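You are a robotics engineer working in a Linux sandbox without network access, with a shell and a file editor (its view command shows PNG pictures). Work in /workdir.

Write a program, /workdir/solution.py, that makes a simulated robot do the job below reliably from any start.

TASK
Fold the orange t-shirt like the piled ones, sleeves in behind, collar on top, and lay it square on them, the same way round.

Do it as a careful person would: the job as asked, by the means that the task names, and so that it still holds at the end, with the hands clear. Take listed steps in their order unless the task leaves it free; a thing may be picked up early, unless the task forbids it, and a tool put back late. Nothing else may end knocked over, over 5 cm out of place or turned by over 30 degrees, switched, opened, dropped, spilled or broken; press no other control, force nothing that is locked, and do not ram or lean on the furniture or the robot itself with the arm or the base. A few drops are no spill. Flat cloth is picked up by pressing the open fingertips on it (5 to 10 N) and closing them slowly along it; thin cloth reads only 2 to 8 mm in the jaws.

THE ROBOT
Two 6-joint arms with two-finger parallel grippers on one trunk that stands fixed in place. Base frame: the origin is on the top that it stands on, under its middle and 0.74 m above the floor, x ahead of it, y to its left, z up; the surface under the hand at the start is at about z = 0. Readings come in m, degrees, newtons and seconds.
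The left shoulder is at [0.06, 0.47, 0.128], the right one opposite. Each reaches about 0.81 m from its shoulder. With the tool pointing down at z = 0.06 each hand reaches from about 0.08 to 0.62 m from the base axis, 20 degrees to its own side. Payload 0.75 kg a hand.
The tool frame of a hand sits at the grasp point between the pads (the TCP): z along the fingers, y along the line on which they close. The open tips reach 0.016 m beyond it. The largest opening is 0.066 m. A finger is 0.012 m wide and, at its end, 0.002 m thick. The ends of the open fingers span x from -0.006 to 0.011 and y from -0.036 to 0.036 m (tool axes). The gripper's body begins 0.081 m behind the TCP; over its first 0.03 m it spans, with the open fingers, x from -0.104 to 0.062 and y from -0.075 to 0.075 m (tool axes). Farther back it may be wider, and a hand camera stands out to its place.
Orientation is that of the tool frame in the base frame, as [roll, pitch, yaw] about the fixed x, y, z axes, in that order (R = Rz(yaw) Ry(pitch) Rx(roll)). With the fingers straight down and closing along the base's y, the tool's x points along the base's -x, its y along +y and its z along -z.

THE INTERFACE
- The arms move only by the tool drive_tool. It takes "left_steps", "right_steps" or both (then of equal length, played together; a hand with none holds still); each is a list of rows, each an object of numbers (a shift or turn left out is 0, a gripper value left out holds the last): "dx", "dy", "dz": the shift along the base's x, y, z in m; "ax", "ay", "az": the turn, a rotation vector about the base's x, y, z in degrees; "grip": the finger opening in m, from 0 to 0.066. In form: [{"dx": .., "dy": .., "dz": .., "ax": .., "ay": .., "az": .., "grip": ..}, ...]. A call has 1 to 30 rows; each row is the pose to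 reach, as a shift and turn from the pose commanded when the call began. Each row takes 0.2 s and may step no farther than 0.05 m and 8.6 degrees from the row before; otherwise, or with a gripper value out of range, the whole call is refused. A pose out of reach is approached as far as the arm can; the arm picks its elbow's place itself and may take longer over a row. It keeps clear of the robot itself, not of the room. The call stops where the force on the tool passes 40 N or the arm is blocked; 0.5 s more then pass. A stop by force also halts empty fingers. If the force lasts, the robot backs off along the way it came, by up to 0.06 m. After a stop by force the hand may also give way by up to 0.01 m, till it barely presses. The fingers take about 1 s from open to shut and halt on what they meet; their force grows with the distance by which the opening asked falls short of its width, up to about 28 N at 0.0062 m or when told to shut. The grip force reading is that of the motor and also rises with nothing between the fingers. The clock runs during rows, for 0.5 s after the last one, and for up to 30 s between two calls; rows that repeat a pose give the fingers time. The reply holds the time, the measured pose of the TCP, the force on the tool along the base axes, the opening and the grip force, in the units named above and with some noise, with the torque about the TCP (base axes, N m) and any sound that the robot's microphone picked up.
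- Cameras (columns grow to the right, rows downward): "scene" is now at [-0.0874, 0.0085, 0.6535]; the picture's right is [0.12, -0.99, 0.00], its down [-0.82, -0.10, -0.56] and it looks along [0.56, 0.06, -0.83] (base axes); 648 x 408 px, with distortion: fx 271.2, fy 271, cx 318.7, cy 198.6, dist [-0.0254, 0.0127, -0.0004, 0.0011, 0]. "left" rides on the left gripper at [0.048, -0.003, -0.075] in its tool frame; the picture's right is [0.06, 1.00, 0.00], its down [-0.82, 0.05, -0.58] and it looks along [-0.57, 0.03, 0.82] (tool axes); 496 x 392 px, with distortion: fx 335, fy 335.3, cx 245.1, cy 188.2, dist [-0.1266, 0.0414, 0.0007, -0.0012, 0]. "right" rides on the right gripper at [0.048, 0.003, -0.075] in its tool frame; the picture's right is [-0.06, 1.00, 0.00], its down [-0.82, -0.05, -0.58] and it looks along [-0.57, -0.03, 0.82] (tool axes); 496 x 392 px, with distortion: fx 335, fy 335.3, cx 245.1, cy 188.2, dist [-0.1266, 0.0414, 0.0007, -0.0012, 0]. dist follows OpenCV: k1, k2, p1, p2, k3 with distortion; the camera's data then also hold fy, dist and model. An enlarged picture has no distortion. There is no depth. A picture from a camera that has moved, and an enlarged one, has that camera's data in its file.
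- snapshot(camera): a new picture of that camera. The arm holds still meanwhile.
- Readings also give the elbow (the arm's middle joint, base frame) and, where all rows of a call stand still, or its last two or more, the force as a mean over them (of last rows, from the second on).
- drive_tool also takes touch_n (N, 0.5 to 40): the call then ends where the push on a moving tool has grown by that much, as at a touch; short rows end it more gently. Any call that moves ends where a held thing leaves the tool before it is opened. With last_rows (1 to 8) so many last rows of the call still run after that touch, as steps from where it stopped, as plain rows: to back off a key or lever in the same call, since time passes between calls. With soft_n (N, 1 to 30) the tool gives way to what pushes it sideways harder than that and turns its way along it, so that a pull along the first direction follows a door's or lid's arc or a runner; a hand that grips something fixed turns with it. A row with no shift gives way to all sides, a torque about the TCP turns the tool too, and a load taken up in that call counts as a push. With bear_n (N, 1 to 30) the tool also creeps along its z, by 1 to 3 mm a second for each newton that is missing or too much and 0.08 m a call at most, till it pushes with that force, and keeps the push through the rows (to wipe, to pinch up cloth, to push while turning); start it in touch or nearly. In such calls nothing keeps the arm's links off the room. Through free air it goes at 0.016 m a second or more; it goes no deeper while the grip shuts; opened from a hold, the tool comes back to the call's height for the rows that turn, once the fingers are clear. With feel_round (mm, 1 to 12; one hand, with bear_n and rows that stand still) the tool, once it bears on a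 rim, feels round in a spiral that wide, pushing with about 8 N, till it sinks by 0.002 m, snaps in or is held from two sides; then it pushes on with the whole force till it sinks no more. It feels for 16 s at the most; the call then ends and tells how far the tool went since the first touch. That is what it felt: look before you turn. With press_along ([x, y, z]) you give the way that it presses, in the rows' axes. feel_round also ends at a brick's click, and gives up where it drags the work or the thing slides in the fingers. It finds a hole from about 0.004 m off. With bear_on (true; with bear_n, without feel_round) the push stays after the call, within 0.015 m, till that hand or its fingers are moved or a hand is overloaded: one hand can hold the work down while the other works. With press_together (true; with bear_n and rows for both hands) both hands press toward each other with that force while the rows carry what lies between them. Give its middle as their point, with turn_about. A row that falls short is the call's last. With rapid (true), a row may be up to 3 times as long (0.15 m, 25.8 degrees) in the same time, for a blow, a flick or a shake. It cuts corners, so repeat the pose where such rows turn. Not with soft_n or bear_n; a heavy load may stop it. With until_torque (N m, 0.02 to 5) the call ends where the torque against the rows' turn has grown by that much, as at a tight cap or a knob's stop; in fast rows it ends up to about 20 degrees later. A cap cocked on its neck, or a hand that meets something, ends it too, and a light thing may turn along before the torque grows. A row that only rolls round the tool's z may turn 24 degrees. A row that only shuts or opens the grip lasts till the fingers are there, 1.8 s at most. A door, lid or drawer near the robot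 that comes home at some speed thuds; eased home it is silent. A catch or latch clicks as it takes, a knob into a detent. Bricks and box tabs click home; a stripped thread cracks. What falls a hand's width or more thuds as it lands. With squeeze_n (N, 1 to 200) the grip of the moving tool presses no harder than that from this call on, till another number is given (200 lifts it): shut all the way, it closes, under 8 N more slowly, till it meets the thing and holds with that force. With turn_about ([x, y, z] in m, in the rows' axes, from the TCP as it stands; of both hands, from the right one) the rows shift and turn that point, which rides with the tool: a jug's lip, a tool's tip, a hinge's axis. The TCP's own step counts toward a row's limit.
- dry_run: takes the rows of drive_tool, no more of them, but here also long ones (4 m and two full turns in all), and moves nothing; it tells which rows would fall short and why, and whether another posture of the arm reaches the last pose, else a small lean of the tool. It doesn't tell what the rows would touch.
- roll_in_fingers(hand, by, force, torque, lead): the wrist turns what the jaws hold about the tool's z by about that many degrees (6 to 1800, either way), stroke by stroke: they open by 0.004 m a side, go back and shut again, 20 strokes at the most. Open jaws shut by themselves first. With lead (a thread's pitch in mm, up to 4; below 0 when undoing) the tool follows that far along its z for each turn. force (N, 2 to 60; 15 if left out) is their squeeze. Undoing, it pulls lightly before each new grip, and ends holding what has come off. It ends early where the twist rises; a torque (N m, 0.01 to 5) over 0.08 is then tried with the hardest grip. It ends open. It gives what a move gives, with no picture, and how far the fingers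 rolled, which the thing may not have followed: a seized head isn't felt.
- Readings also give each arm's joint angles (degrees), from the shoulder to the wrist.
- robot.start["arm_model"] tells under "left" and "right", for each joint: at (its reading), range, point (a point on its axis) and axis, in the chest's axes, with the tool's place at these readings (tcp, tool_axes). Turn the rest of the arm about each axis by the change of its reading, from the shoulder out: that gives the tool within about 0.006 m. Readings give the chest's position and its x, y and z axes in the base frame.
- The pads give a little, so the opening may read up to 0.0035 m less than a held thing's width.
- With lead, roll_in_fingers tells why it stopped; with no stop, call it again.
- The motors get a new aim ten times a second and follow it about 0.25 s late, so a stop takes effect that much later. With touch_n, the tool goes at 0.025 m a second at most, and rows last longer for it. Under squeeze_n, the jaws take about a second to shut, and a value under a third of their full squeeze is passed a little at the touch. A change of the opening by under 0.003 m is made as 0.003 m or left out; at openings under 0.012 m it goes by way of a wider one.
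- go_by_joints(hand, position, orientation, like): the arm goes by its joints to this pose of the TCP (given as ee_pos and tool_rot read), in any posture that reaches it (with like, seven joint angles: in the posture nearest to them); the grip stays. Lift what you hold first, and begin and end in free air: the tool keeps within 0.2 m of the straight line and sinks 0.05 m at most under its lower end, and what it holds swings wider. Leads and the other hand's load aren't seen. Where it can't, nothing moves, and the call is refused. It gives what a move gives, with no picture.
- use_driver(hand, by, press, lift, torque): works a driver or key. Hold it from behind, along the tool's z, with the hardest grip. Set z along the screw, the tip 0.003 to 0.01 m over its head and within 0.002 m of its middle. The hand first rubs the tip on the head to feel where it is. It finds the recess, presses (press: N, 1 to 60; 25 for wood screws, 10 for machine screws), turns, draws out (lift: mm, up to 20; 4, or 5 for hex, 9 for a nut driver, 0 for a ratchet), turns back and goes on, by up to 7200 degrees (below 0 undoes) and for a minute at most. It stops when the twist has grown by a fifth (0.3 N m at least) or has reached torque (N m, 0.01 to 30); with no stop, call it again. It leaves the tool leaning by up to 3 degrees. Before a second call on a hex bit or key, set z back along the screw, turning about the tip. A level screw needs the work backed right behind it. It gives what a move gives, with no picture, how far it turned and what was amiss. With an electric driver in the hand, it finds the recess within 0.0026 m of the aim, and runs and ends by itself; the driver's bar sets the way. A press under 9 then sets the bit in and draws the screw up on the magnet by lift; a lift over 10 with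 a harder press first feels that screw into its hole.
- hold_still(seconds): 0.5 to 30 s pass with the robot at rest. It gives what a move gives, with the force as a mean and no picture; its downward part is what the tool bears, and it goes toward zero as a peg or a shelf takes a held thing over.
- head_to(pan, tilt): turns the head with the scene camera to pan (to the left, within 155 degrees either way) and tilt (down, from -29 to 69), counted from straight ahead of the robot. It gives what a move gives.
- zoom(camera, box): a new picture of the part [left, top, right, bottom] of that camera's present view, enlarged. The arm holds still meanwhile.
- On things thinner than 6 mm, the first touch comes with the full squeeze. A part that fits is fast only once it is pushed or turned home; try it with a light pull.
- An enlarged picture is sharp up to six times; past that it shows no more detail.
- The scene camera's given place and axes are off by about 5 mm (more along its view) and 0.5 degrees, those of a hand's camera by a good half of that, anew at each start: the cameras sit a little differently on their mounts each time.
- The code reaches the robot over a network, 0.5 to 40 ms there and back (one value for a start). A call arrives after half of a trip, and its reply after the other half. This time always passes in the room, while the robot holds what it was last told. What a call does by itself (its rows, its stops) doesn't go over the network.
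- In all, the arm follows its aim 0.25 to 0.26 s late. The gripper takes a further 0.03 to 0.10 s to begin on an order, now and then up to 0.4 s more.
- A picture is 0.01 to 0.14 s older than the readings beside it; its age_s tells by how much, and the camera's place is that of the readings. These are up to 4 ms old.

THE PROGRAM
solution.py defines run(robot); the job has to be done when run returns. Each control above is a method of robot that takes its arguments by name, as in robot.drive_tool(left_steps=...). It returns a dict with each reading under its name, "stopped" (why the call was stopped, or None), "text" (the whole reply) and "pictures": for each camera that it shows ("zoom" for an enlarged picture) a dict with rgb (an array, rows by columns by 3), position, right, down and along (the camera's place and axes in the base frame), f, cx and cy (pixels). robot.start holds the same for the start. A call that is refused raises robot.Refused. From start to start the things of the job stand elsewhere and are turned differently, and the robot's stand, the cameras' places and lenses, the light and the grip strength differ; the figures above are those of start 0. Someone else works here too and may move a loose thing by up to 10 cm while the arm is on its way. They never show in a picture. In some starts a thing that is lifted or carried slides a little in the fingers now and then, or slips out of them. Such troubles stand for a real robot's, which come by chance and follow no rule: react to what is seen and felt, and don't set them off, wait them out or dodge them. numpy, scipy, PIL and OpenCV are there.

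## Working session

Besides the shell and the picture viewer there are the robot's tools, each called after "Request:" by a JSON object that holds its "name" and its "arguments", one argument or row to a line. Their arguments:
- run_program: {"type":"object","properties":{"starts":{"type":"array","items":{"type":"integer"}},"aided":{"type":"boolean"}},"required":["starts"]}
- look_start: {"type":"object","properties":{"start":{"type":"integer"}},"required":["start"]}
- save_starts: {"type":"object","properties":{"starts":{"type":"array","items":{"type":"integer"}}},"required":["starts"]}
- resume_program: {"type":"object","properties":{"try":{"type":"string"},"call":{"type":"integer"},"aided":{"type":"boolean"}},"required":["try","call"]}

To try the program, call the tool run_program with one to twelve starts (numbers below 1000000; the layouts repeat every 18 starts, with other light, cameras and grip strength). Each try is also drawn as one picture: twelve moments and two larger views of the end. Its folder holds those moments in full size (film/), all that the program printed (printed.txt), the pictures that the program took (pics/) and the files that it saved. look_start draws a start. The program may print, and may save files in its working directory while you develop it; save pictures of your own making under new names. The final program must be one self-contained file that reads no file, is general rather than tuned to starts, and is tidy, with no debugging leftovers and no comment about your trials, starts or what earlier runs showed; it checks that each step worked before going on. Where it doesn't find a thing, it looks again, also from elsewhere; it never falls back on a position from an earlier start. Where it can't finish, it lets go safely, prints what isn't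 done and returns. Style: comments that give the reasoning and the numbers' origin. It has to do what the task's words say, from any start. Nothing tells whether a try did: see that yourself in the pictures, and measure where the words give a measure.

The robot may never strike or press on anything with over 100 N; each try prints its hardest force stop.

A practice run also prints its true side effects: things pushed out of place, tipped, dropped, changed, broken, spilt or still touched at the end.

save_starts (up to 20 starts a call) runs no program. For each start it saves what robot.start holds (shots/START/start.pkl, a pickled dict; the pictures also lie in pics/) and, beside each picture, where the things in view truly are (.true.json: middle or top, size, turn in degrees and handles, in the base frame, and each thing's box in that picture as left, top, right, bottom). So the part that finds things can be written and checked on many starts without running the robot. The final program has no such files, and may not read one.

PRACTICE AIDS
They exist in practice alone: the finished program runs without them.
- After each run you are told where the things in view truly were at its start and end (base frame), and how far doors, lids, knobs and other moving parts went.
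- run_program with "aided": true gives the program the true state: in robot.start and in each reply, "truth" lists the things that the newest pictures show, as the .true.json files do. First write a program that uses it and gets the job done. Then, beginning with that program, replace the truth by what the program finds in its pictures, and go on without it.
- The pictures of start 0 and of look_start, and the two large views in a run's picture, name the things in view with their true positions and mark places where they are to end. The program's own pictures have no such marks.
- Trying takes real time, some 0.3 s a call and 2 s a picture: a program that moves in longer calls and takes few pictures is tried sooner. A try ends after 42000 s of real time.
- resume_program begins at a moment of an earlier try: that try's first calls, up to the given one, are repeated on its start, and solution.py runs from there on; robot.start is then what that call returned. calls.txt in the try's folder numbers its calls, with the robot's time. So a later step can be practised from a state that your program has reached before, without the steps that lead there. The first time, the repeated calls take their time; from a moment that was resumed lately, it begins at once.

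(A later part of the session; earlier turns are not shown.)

```bash
cd /workdir; ls -R runs/003_start0; cat runs/003_start0/calls.txt; head -30 runs/003_start0/printed.txt | cut -c1-400
```

```text
runs/003_start0:
calls.txt
film
film.png
pics
printed.txt
solution.py

runs/003_start0/film:
00_0s.png
01_0s.png
02_4s.png
03_4s.png
04_4s.png
05_6s.png
06_6s.png
07_8s.png
08_8s.png
09_8s.png
10_8s.png
11_8s.png

runs/003_start0/pics:
000_left.json
000_left.png
000_right.json
000_right.png
000_scene.json
000_scene.png
003_scene.json
003_scene.png
004_zoom.json
004_zoom.png
005_zoom.json
005_zoom.png
006_zoom.json
006_zoom.png
008_scene.json
008_scene.png
009_zoom.json
009_zoom.png
011_scene.json
011_scene.png
1 3.0 s drive_tool
2 4.1 s head_to
3 4.1 s snapshot
4 4.2 s zoom
5 4.2 s zoom
6 4.3 s zoom
7 5.9 s head_to
8 6.0 s snapshot
9 6.0 s zoom
10 8.2 s head_to
11 8.3 s snapshot
/workdir/runs/003_start0 ['.link', 'solution.py', 'printed.txt', 'pics']
4.423085451126099
t: 3.0
left_ee_pos: [0.298, 0.5481, 0.299]
left_tool_rot: [-179.6, -0.4, 179.8]
left_wrist_force: [-0.5, 0.3, -2.1]
left_wrist_torque: [0.08, -0.07, -0.01]
left_width: 0.0661
left_gripper_force: 0.1
left_joint angles: [-18.3, -18.7, 0.0, 95.7, 0.2, 103.6, -18.5]
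left_elbow: [0.0222, 0.457, 0.4309]
right_ee_pos: [0.3038, -0.297, 0.3477]
right_tool_rot: [-179.4, -1.3, -179.7]
right_wrist_force: [-0.1, 0.3, -1.0]
right_wrist_torque: [0.02, -0.01, -0.01]
right_width: 0.0661
right_gripper_force: 0.1
right_joint angles: [35.2, -6.3, 0.0, 73.8, 0.3, 113.9, 35.0]
right_elbow: [0.0821, -0.4549, 0.4329]
left joints allow a turn about the tool's z of: [150.0, -190.0]
right joints allow a turn about the tool's z of: [140.0, -210.0]
chest position: [-0.0002, 0.0, 0.1278]
chest axes: [[1.0, 0.0, 0.0], [0.0, 1.0, 0.0], [0.0, 0.0, 1.0]]
head pan, tilt: [6.6, 55.9]
dict_keys(['stopped', 'text', 't', 'left_ee_pos', 'left_tool_rot', 'left_wrist_force', 'left_wrist_torque', 'left_width', 'left_gripper_force', 'left_joint angles', 'left_elbow', 'right_ee_pos', 'right_tool_rot', 'right_wrist_force', 'right_wrist_torque', 'right_width', 'right_gripper_force', 'right_joint angles', 'right_elbow', "left joints allow a turn about the tool's z of", "right joints allow
[{'name': 'work t-shirt', 'centre': [0.305, 0.002, 0.007], 'corners': [[0.234, 0.274, 0.014], [0.075, -0.2, 0.01], [0.32, -0.353, 0.007], [0.504, 0.348, 0.002]], 'top_z': 0.03, 'own_corners': [[0.471, 0.162, 0.002], [0.259, -0.288, 0.002], [0.268, -0.342, 0.008], [0.506, 0.33, 0.018]], 'lies_open': 0.46, 'neck': [0.261, 0.04, 0.01]}, {'name': 'folded work t-shirt', 'centre': [0.38, -0.591, 0.029],
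t: 4.1
left_ee_pos: [0.2979, 0.5482, 0.2994]
left_tool_rot: [-179.6, -0.4, 179.8]
left_wrist_force: [-1.1, 0.2, -1.6]
```

View /workdir/runs/003_start0/film.png

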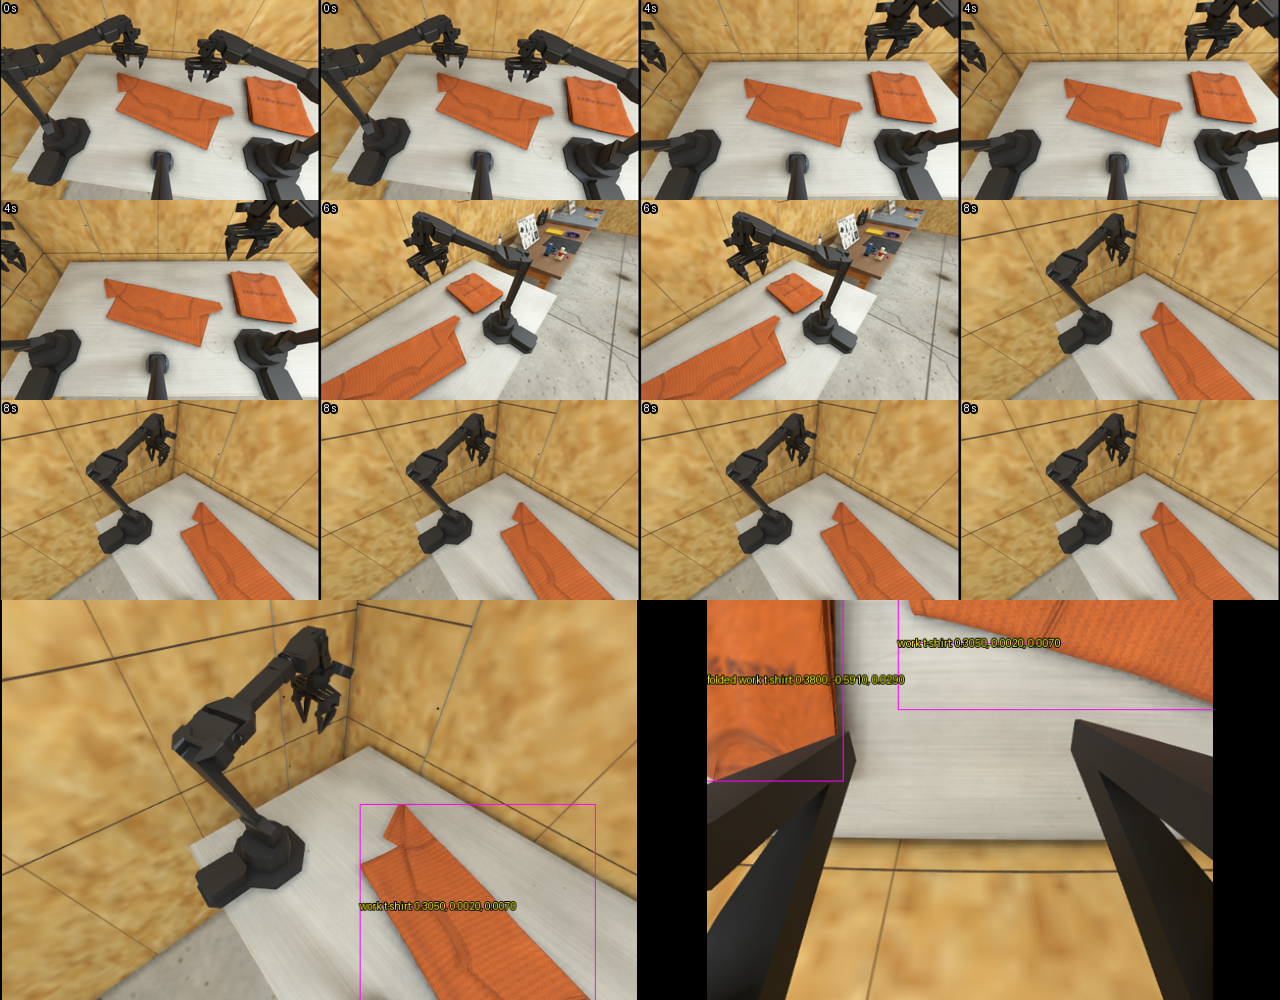

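```bash
cd /workdir; cat > dev/util.py <<'E'
import cv2,numpy as np,json,pickle
def load(path):
    p=json.load(open(path.replace('.png','.json')))
    p={k:(np.array(v) if isinstance(v,list) else v) for k,v in p.items()}
    p['rgb']=cv2.imread(path)[:,:,::-1].copy()
    return p
def project(p,P):
    d=np.asarray(P,float)-p['position']
    z=d@p['along']; z=np.where(z>1e-3,z,np.nan)
    x=d@p['right']/z; y=d@p['down']/z
    if 'dist' in p:
        k1,k2,p1,p2,k3=p['dist']; r=x*x+y*y; s=1+k1*r+k2*r*r+k3*r**3
        x,y=x*s+2*p1*x*y+p2*(r+2*x*x), y*s+p1*(r+2*y*y)+2*p2*x*y
    return np.stack([p['f']*x+p['cx'],p.get('fy',p['f'])*y+p['cy']],-1)
def top(p,z=0,x=(-0.2,0.9),y=(-1.0,0.8),res=0.0015,grid=True):
    xs=np.arange(x[1],x[0],-res); ys=np.arange(y[1],y[0],-res)
    X,Y=np.meshgrid(xs,ys,indexing='ij')
    uv=np.nan_to_num(project(p,np.stack([X,Y,np.full_like(X,z)],-1)),nan=-10).astype(np.float32)
    im=cv2.remap(p['rgb'],uv[...,0],uv[...,1],cv2.INTER_CUBIC)[:,:,::-1].copy()
    if grid:
        o=im.copy()
        for gx in np.arange(np.ceil(x[0]*10)/10,x[1],0.1):
            r=int(round((x[1]-gx)/res)); cv2.line(o,(0,r),(im.shape[1],r),(255,0,0),1); cv2.putText(im,f'{gx:.1f}',(2,r-2),0,0.4,(255,0,0),1); cv2.putText(o,f'{gx:.1f}',(2,r-2),0,0.4,(255,0,0),1)
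        for gy in np.arange(np.ceil(y[0]*10)/10,y[1],0.1):
            c=int(round((y[1]-gy)/res)); cv2.line(o,(c,0),(c,im.shape[0]),(255,0,0),1); cv2.putText(im,f'{gy:.1f}',(c+2,12),0,0.4,(255,0,0),1); cv2.putText(o,f'{gy:.1f}',(c+2,12),0,0.4,(255,0,0),1)
        im=cv2.addWeighted(im,0.75,o,0.25,0)
    return im
E
cd dev; python3 -c "
from util import *
cv2.imwrite('../view/a.png',top(load('../runs/003_start0/pics/003_scene.png')))
ims=[cv2.imread('../runs/003_start0/pics/%s_zoom.png'%k) for k in ['004','005','006','009']]
print([i.shape for i in ims])
ims=[cv2.copyMakeBorder(i,0,650-i.shape[0],0,650-i.shape[1],0) for i in ims]
cv2.imwrite('../view/b.png',np.vstack([np.hstack(ims[:2]),np.hstack(ims[2:])]))
"
```

```text
[(411, 648, 3), (411, 648, 3), (411, 648, 3), (411, 648, 3)]
```

View /workdir/view/a.png

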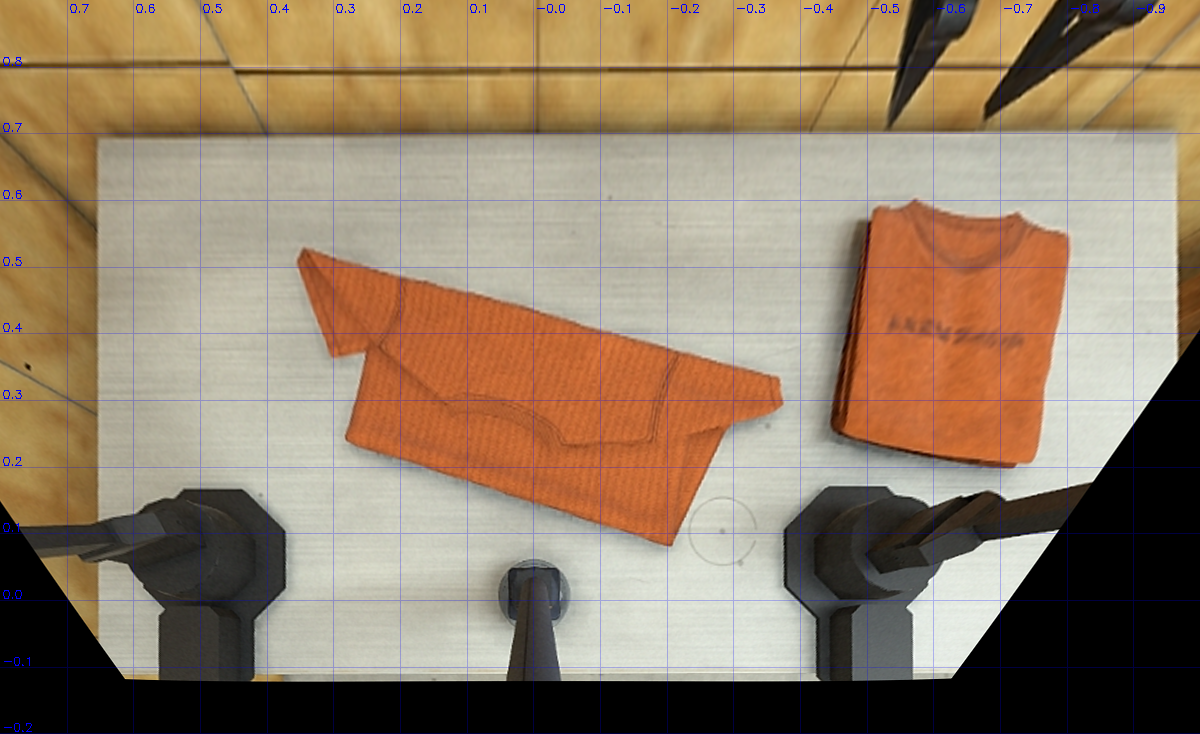

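View /workdir/view/b.png

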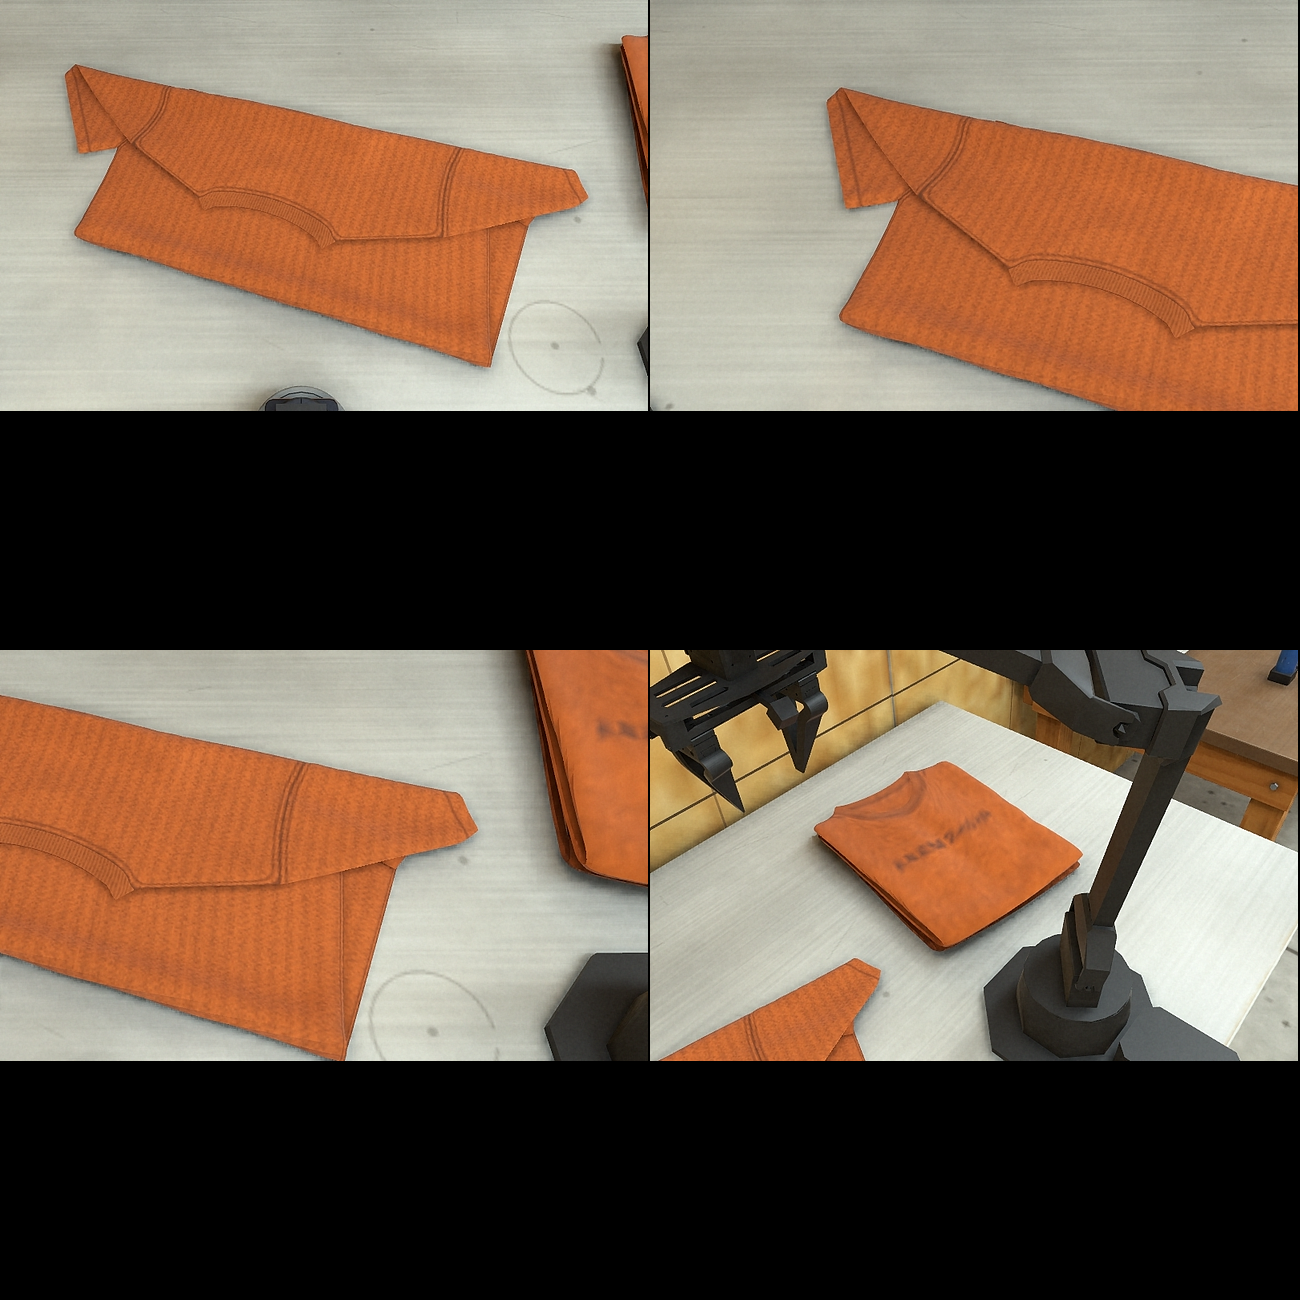

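```bash
cd /workdir; cat > dev/lib.py <<'E'
import numpy as np, time, cv2
from scipy.spatial.transform import Rotation as Rot, Slerp
H=('left','right')
def down(yaw=0.,tilt=0.,toward=0.):
    """fingers down; yaw 0 closes along y. tilt: the tips lean toward azimuth `toward`."""
    R=Rot.from_euler('z',yaw,degrees=True)*Rot.from_euler('y',180,degrees=True)
    a=np.radians(toward)
    return Rot.from_rotvec(np.radians(tilt)*np.array([np.sin(a),-np.cos(a),0]))*R
class Bot:
    def __init__(s,robot):
        s.r=robot; s.last=robot.start; s.t0=time.time()
    def pos(s,h): return np.array(s.last[h+'_ee_pos'],float)
    def rot(s,h): return Rot.from_euler('xyz',s.last[h+'_tool_rot'],degrees=True)
    def show(s,tag=''):
        r=s.last
        print(f"[{tag}] t={r['t']} real={time.time()-s.t0:.0f} stop={r['stopped']}")
        for h in H: print('    ',h,r[h+'_ee_pos'],r[h+'_tool_rot'],'F',r[h+'_wrist_force'],'w',r[h+'_width'],r[h+'_gripper_force'])
    def drive(s,tag='',**k):
        s.last=s.r.drive_tool(**k); s.show(tag); return s.last
    def move(s,tag='',speed=0.2,turn=40,grip=None,**k):
        """left/right: list of (pos,rot) waypoints, same count"""
        W={h:k.pop(h) for h in H if h in k}
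        W={h:(w if isinstance(w,list) else [w]) for h,w in W.items()}
        n=len(next(iter(W.values())))
        cur={h:(s.pos(h),s.rot(h)) for h in W}; base=dict(cur); P={h:[] for h in W}
        for i in range(n):
            nxt={h:(np.array(W[h][i][0],float),W[h][i][1] if W[h][i][1] is not None else cur[h][1]) for h in W}
            m=max(max(np.linalg.norm(nxt[h][0]-cur[h][0])/(speed*.2),np.degrees((nxt[h][1]*cur[h][1].inv()).magnitude())/(turn*.2)) for h in W)
            m=max(1,int(np.ceil(m)))
            for h in W:
                sl=Slerp([0,1],Rot.concatenate([cur[h][1],nxt[h][1]]))
                for j in range(1,m+1): P[h].append((cur[h][0]+(nxt[h][0]-cur[h][0])*j/m,sl(j/m)))
            cur=nxt
        N=len(next(iter(P.values())))
        for a in range(0,N,30):
            rows={}
            for h in W:
                rows[h+'_steps']=[]
                for p,R in P[h][a:a+30]:
                    d=p-base[h][0]; v=(R*base[h][1].inv()).as_rotvec(degrees=True)
                    row=dict(zip(('dx','dy','dz','ax','ay','az'),map(float,(*d,*v))))
                    if grip is not None: row['grip']=grip
                    rows[h+'_steps'].append(row)
                base[h]=P[h][min(a+30,N)-1]
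            s.drive(tag,**rows,**k)
            if s.last['stopped']: break
        return s.last
    def rows(s,hands,rows,tag='',**k):
        return s.drive(tag,**{h+'_steps':rows for h in hands},**k)
    def snap(s,cam='scene'):
        r=s.r.snapshot(camera=cam)
        for t in r.get('truth',[]):
            if t['name']=='work t-shirt': print('   truth',{k:v for k,v in t.items() if k!='name'})
        return r['pictures'][cam]
    def zoom(s,box,cam='scene'):
        return s.r.zoom(camera=cam,box=box)['pictures']['zoom']
E
cat > solution.py <<'E'
import sys; sys.path.insert(0,'/workdir/dev')
from lib import *
def run(robot):
    b=Bot(robot)
    robot.head_to(pan=0,tilt=50)
    yaw=-19
    L=np.array([0.352,0.168,0]);R=np.array([0.256,-0.106,0]);Z=np.array([0,0,1.])
    b.move('above',left=(L+.06*Z,down(yaw)),right=(R+.06*Z,down(yaw)),grip=0.045)
    b.move('near',left=(L+.04*Z,down(yaw)),right=(R+.04*Z,down(yaw)))
    b.snap('left');b.snap('right')
    for i in range(2): b.rows(H,[{}]*6,'bear',bear_n=5)
    b.snap('left');b.snap('right');b.snap()
    b.rows(H,[dict(grip=float(g)) for g in np.linspace(0.041,0,11)]+[{}]*3,'close',bear_n=5)
    b.snap('left');b.snap('right')
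    b.move('lift',left=(L+.08*Z,None),right=(R+.08*Z,None),speed=0.1)
    b.snap('left');b.snap('right');b.zoom([170,130,480,330])
    b.move('lift',left=(L+.2*Z,None),right=(R+.2*Z,None),speed=0.1)
    b.snap();b.zoom([170,100,480,330])
    b.move('lift',left=(L+.38*Z+[.08,0,0],None),right=(R+.38*Z+[.08,0,0],None),speed=0.1)
    b.snap()
E
```

```text
(no output)
```

Request:
{"name": "run_program", "arguments": {
  "starts": [0],
  "aided": true
}}

```text
start 0: the program ran to its end; ended at 18 s after 22 calls; force stops 0; side effects: work tee is still touched; picture: runs/004_start0/film.png
truly, at the start (base frame, m): work t-shirt middle [0.305, 0.002, 0.007], its own corners (two of the hem, then the upper outer ends) [[0.471, 0.162, 0.002], [0.259, -0.288, 0.002], [0.268, -0.342, 0.008], [0.506, 0.33, 0.018]], the middle of its top edge [0.261, 0.04, 0.01], 46% lying open
truly, at the end (base frame, m): work t-shirt middle [0.323, 0.013, 0.104], its own corners (two of the hem, then the upper outer ends) [[0.469, 0.163, 0.002], [0.261, -0.28, 0.002], [0.233, -0.089, 0.106], [0.404, 0.215, 0.114]], the middle of its top edge [0.32, 0.042, 0.3], 29% lying open
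, [0.08, -0.196, 0.009], [0.313, -0.342, 0.014], [0.485, 0.343, 0.011]], 'top_z': 0.032, 'own_corners': [[0.47, 0.161, 0.002], [0.257, -0.28, 0.002], [0.257, -0.328, 0.007], [0.458, 0.334, 0.017]], 'lies_open': 0.44, 'neck': [0.264, 0.04, 0.011]}
   truth {'centre': [0.303, 0.004, 0.007], 'corners': [[0.237, 0.274, 0.014], [0.08, -0.196, 0.009], [0.313, -0.342, 0.014], [0.485, 0.343, 0.011]], 'top_z': 0.032, 'own_corners': [[0.47, 0.161, 0.002], [0.257, -0.28, 0.002], [0.257, -0.328, 0.007], [0.458, 0.334, 0.017]], 'lies_open': 0.44, 'neck': [0.264, 0.04, 0.011]}
[lift] t=13.7 real=260 stop=None
     left [0.3456, 0.1692, 0.0629] [179.6, -1.9, 159.9] F [-0.1, -1.1, -1.6] w 0.0032 28.0
     right [0.2548, -0.1087, 0.0629] [-178.2, 0.1, 161.0] F [0.3, 2.0, -2.3] w 0.002 28.2
   truth {'centre': [0.302, 0.005, 0.01], 'corners': [[0.234, 0.274, 0.014], [0.08, -0.196, 0.009], [0.311, -0.341, 0.014], [0.479, 0.34, 0.01]], 'top_z': 0.06, 'own_corners': [[0.468, 0.161, 0.002], [0.257, -0.28, 0.002], [0.255, -0.327, 0.006], [0.444, 0.335, 0.013]], 'lies_open': 0.43, 'neck': [0.264, 0.039, 0.043]}
   truth {'centre': [0.302, 0.005, 0.01], 'corners': [[0.234, 0.274, 0.014], [0.08, -0.196, 0.009], [0.311, -0.341, 0.014], [0.479, 0.34, 0.01]], 'top_z': 0.06, 'own_corners': [[0.468, 0.161, 0.002], [0.257, -0.28, 0.002], [0.255, -0.327, 0.006], [0.444, 0.335, 0.013]], 'lies_open': 0.43, 'neck': [0.264, 0.039, 0.043]}
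[lift] t=15.8 real=313 stop=None
     left [0.3558, 0.166, 0.2002] [179.6, -2.0, 160.0] F [0.0, -1.2, -1.6] w 0.0032 28.6
     right [0.2582, -0.1041, 0.1981] [-177.9, 0.1, 161.0] F [0.5, 2.2, -2.1] w 0.002 28.5
   truth {'centre': [0.287, 0.011, 0.041], 'corners': [[0.234, 0.275, 0.014], [0.081, -0.197, 0.01], [0.261, -0.285, 0.012], [0.431, 0.284, 0.003]], 'top_z': 0.196, 'own_corners': [[0.469, 0.163, 0.002], [0.261, -0.279, 0.002], [0.17, -0.218, 0.009], [0.345, 0.252, 0.016]], 'lies_open': 0.37, 'neck': [0.271, 0.042, 0.178]}
[lift] t=17.9 real=358 stop=None
     left [0.4028, 0.1673, 0.3199] [-179.9, -0.7, 160.1] F [-4.2, 1.2, -2.4] w 0.0032 28.3
     right [0.3112, -0.1022, 0.3316] [-179.5, 0.1, 160.8] F [-1.8, -2.8, -3.6] w 0.002 27.7
   truth {'centre': [0.323, 0.013, 0.104], 'corners': [[0.273, 0.255, 0.001], [0.139, -0.221, 0.008], [0.261, -0.28, 0.002], [0.487, 0.202, 0.091]], 'top_z': 0.324, 'own_corners': [[0.469, 0.163, 0.002], [0.261, -0.28, 0.002], [0.233, -0.09, 0.106], [0.405, 0.215, 0.114]], 'lies_open': 0.29, 'neck': [0.32, 0.042, 0.3]}
```

```bash
cd /workdir; grep -v truth runs/004_start0/printed.txt | cut -c1-200; ls runs/004_start0/pics/*.png
cat > dev/sheet.py <<'E'
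import sys,glob,cv2,numpy as np
# sheet.py run [cols] [width] [filters...]
run=glob.glob(f'/workdir/runs/{sys.argv[1]}*')[0]; cols=int(sys.argv[2]); w=int(sys.argv[3]); fl=sys.argv[4:]
fs=sorted(glob.glob(run+'/pics/*.png'))
def ok(f):
    b=f.split('/')[-1]; n=int(b.split('_')[0])
    if not fl: return n>0
    for a in fl:
        if '-' in a:
            lo,hi=a.split('-')
            if int(lo)<=n<=int(hi): return True
        elif a.isdigit():
            if n==int(a): return True
        elif a in b: return True
    return False
fs=[f for f in fs if ok(f)]
h=int(w*0.66); ims=[]
for f in fs:
    im=cv2.imread(f); s=min(w/im.shape[1],h/im.shape[0]); im=cv2.resize(im,None,fx=s,fy=s,interpolation=cv2.INTER_AREA)[:h,:w]
    im=cv2.copyMakeBorder(im,0,h-im.shape[0],0,w-im.shape[1],0); cv2.putText(im,f.split('/')[-1][:-4],(3,14),0,0.5,(255,0,0),2); ims.append(im)
while len(ims)%cols: ims.append(np.zeros_like(ims[0]))
cv2.imwrite('/workdir/view/s.png',np.vstack([np.hstack(ims[i:i+cols]) for i in range(0,len(ims),cols)]))
E
python3 dev/sheet.py 004 3 450
```

```text
[above] t=2.7 real=4 stop=None
     left [0.354, 0.1684, 0.0668] [-179.6, 0.6, 161.6] F [0.5, 0.4, 0.6] w 0.045 0.1
     right [0.2552, -0.1062, 0.0685] [179.5, 0.5, 161.1] F [0.4, 0.0, 0.9] w 0.045 0.0
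[near] t=3.4 real=6 stop=None
     left [0.3516, 0.1675, 0.04] [-179.7, 0.0, 160.8] F [0.3, -0.3, 1.4] w 0.045 0.0
     right [0.2547, -0.1068, 0.0392] [-180.0, 0.4, 161.1] F [-0.4, 1.4, 0.7] w 0.045 0.1
[bear] t=5.3 real=33 stop=None
     left [0.3516, 0.1673, 0.0252] [-179.8, -0.1, 160.8] F [-0.1, 1.0, 2.2] w 0.045 0.0
     right [0.2555, -0.1064, 0.0253] [179.8, 0.4, 161.2] F [0.4, -0.4, 4.4] w 0.045 0.1
[bear] t=7.0 real=73 stop=None
     left [0.3516, 0.167, 0.0226] [-179.7, 0.0, 160.7] F [-0.9, 1.2, 6.7] w 0.0448 0.0
     right [0.2555, -0.1064, 0.0248] [179.7, 0.4, 161.2] F [-0.2, -0.7, 6.8] w 0.045 0.5
[close] t=12.5 real=223 stop=None
     left [0.3493, 0.1638, 0.0226] [-179.6, 0.1, 160.2] F [-1.1, 0.4, 6.2] w 0.0034 28.2
     right [0.2556, -0.1065, 0.0245] [179.8, 0.4, 161.0] F [-0.6, 1.1, 6.2] w 0.002 27.8
[lift] t=13.7 real=260 stop=None
     left [0.3456, 0.1692, 0.0629] [179.6, -1.9, 159.9] F [-0.1, -1.1, -1.6] w 0.0032 28.0
     right [0.2548, -0.1087, 0.0629] [-178.2, 0.1, 161.0] F [0.3, 2.0, -2.3] w 0.002 28.2
[lift] t=15.8 real=313 stop=None
     left [0.3558, 0.166, 0.2002] [179.6, -2.0, 160.0] F [0.0, -1.2, -1.6] w 0.0032 28.6
     right [0.2582, -0.1041, 0.1981] [-177.9, 0.1, 161.0] F [0.5, 2.2, -2.1] w 0.002 28.5
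[lift] t=17.9 real=358 stop=None
     left [0.4028, 0.1673, 0.3199] [-179.9, -0.7, 160.1] F [-4.2, 1.2, -2.4] w 0.0032 28.3
     right [0.3112, -0.1022, 0.3316] [-179.5, 0.1, 160.8] F [-1.8, -2.8, -3.6] w 0.002 27.7
runs/004_start0/pics/000_left.png
runs/004_start0/pics/000_right.png
runs/004_start0/pics/000_scene.png
runs/004_start0/pics/004_left.png
runs/004_start0/pics/005_right.png
runs/004_start0/pics/009_left.png
runs/004_start0/pics/010_right.png
runs/004_start0/pics/011_scene.png
runs/004_start0/pics/014_left.png
runs/004_start0/pics/015_right.png
runs/004_start0/pics/017_left.png
runs/004_start0/pics/018_right.png
runs/004_start0/pics/019_zoom.png
runs/004_start0/pics/021_scene.png
runs/004_start0/pics/022_zoom.png
runs/004_start0/pics/024_scene.png
```

View /workdir/view/s.png

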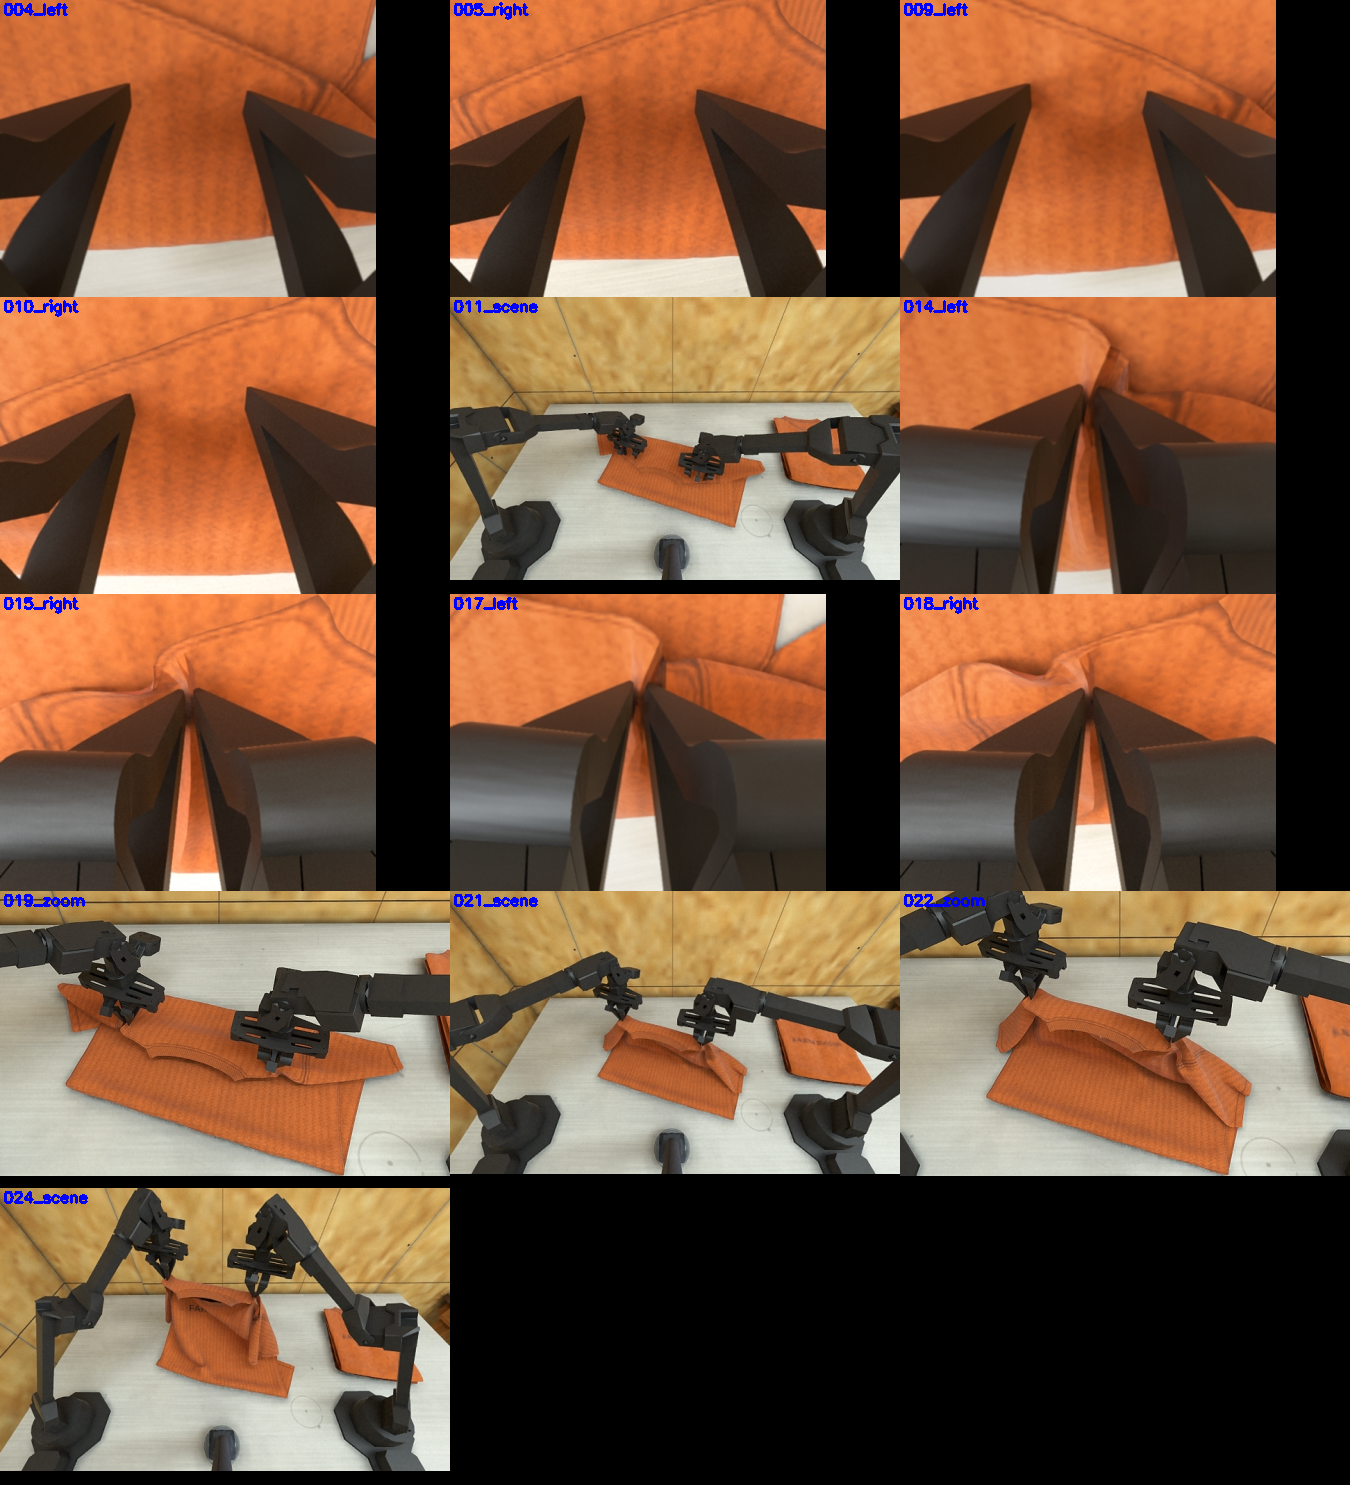

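```bash
cd /workdir; python3 -c "
import cv2,numpy as np
a=cv2.imread('runs/004_start0/pics/024_scene.png')[90:320,190:460]
a=cv2.resize(a,None,fx=3,fy=3,interpolation=cv2.INTER_CUBIC)
b=cv2.imread('runs/004_start0/pics/022_zoom.png')
b=cv2.copyMakeBorder(b,0,a.shape[0]-b.shape[0],0,0,0)
cv2.imwrite('view/a.png',np.hstack([a,b]))"; ls -la --time-style=full-iso runs/004_start0 runs/004_start0/film; cat runs/004_start0/calls.txt
```

```text
runs/004_start0:
total 1288
drwxr-xr-x 4 agent agent    4096 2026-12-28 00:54:35.393508164 +0000 .
drwxr-xr-x 5 agent agent    4096 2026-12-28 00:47:28.733490169 +0000 ..
-rw-r--r-- 1 agent agent     406 1970-01-01 00:00:00.000000000 +0000 calls.txt
drwxr-xr-x 2 agent agent    4096 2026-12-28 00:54:35.381508164 +0000 film
-rw-r--r-- 1 agent agent 1283181 1970-01-01 00:00:00.000000000 +0000 film.png
drwxr-xr-x 2 agent agent    4096 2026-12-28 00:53:30.392641778 +0000 pics
-rw-r--r-- 1 agent agent    5204 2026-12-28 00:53:30.405505423 +0000 printed.txt
-rw-r--r-- 1 agent agent     980 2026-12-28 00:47:28.739466674 +0000 solution.py

runs/004_start0/film:
total 3368
drwxr-xr-x 2 agent agent   4096 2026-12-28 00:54:35.381508164 +0000 .
drwxr-xr-x 4 agent agent   4096 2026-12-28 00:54:35.393508164 +0000 ..
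-rw-r--r-- 1 agent agent 298543 1970-01-01 00:00:00.000000000 +0000 00_0s.png
-rw-r--r-- 1 agent agent 267698 1970-01-01 00:00:00.000000000 +0000 01_5s.png
-rw-r--r-- 1 agent agent 267698 1970-01-01 00:00:00.000000000 +0000 02_5s.png
-rw-r--r-- 1 agent agent 283718 1970-01-01 00:00:00.000000000 +0000 03_7s.png
-rw-r--r-- 1 agent agent 283718 1970-01-01 00:00:00.000000000 +0000 04_7s.png
-rw-r--r-- 1 agent agent 267590 1970-01-01 00:00:00.000000000 +0000 05_12s.png
-rw-r--r-- 1 agent agent 267590 1970-01-01 00:00:00.000000000 +0000 06_12s.png
-rw-r--r-- 1 agent agent 291823 1970-01-01 00:00:00.000000000 +0000 07_16s.png
-rw-r--r-- 1 agent agent 291823 1970-01-01 00:00:00.000000000 +0000 08_16s.png
-rw-r--r-- 1 agent agent 297551 1970-01-01 00:00:00.000000000 +0000 09_18s.png
-rw-r--r-- 1 agent agent 297551 1970-01-01 00:00:00.000000000 +0000 10_18s.png
-rw-r--r-- 1 agent agent 297500 1970-01-01 00:00:00.000000000 +0000 11_18s.png
1 1.1 s head_to
2 2.7 s drive_tool
3 3.4 s drive_tool
4 3.5 s snapshot
5 3.5 s snapshot
6 5.3 s drive_tool
7 7.0 s drive_tool
8 7.0 s snapshot
9 7.1 s snapshot
10 7.2 s snapshot
11 12.5 s drive_tool
12 12.5 s snapshot
13 12.6 s snapshot
14 13.7 s drive_tool
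15 13.8 s snapshot
16 13.8 s snapshot
17 13.9 s zoom
18 15.8 s drive_tool
19 15.9 s snapshot
20 15.9 s zoom
21 17.9 s drive_tool
22 17.9 s snapshot
```

View /workdir/view/a.png

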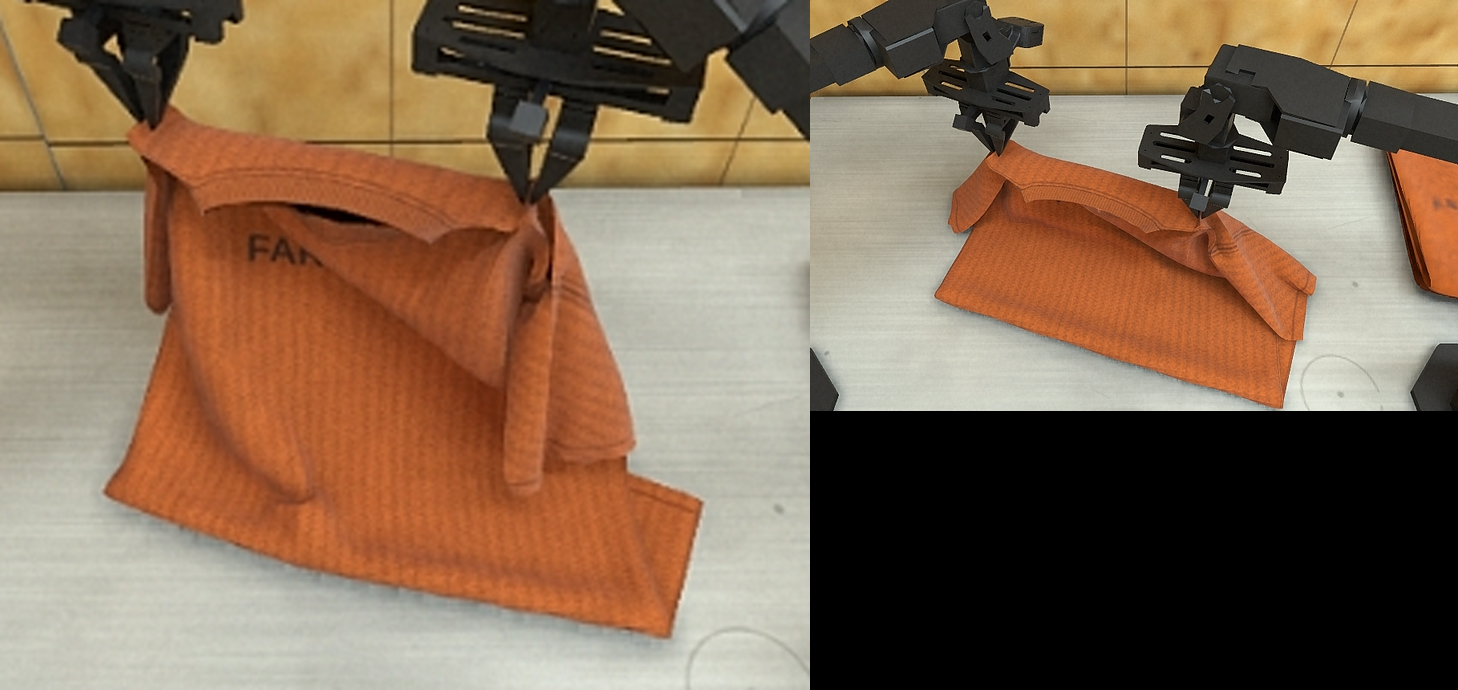

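```bash
cd /workdir/dev; python3 -c "
import sys,os,site
print([os.listdir(p) for p in site.getsitepackages() if os.path.exists(p)])
from util import *
p=load('../runs/003_start0/pics/004_zoom.png')
im=top(p,z=0.01,x=(0.0,0.6),y=(-0.42,0.42),res=0.0006)
T=json.load(open('../shots/0/pics/000_scene.true.json'))['things'][0]
for q in T['corners']+T['own_corners']+[T['neck']]:
    cv2.circle(im,(int((0.42-q[1])/0.0006),int((0.6-q[0])/0.0006)),4,(0,255,0),-1)
cv2.imwrite('../view/a.png',im)
"
```

```text
[['numpy.libs', 'mujoco', 'glfw', 'absl', 'numpy', 'mujoco.libs', 'pyopengl-3.1.10.dist-info', 'scipy', 'scipy-1.16.1.dist-info', 'pillow-12.3.0.dist-info', 'fsspec-2024.12.0.dist-info', 'fsspec', 'numpy-2.3.5.dist-info', 'importlib_resources', 'absl_py-2.2.2.dist-info', 'etils', 'glfw-2.10.0.dist-info', 'OpenGL', 'zipp', 'mujoco-3.10.0.dist-info', '__pycache__', 'PIL', 'pillow.libs', 'etils-1.12.0.dist-info', 'typing_extensions-4.15.0.dist-info', 'typing_extensions.py', 'importlib_resources-6.4.4.dist-info', 'zipp-3.21.0.dist-info', 'scipy.libs']]
```

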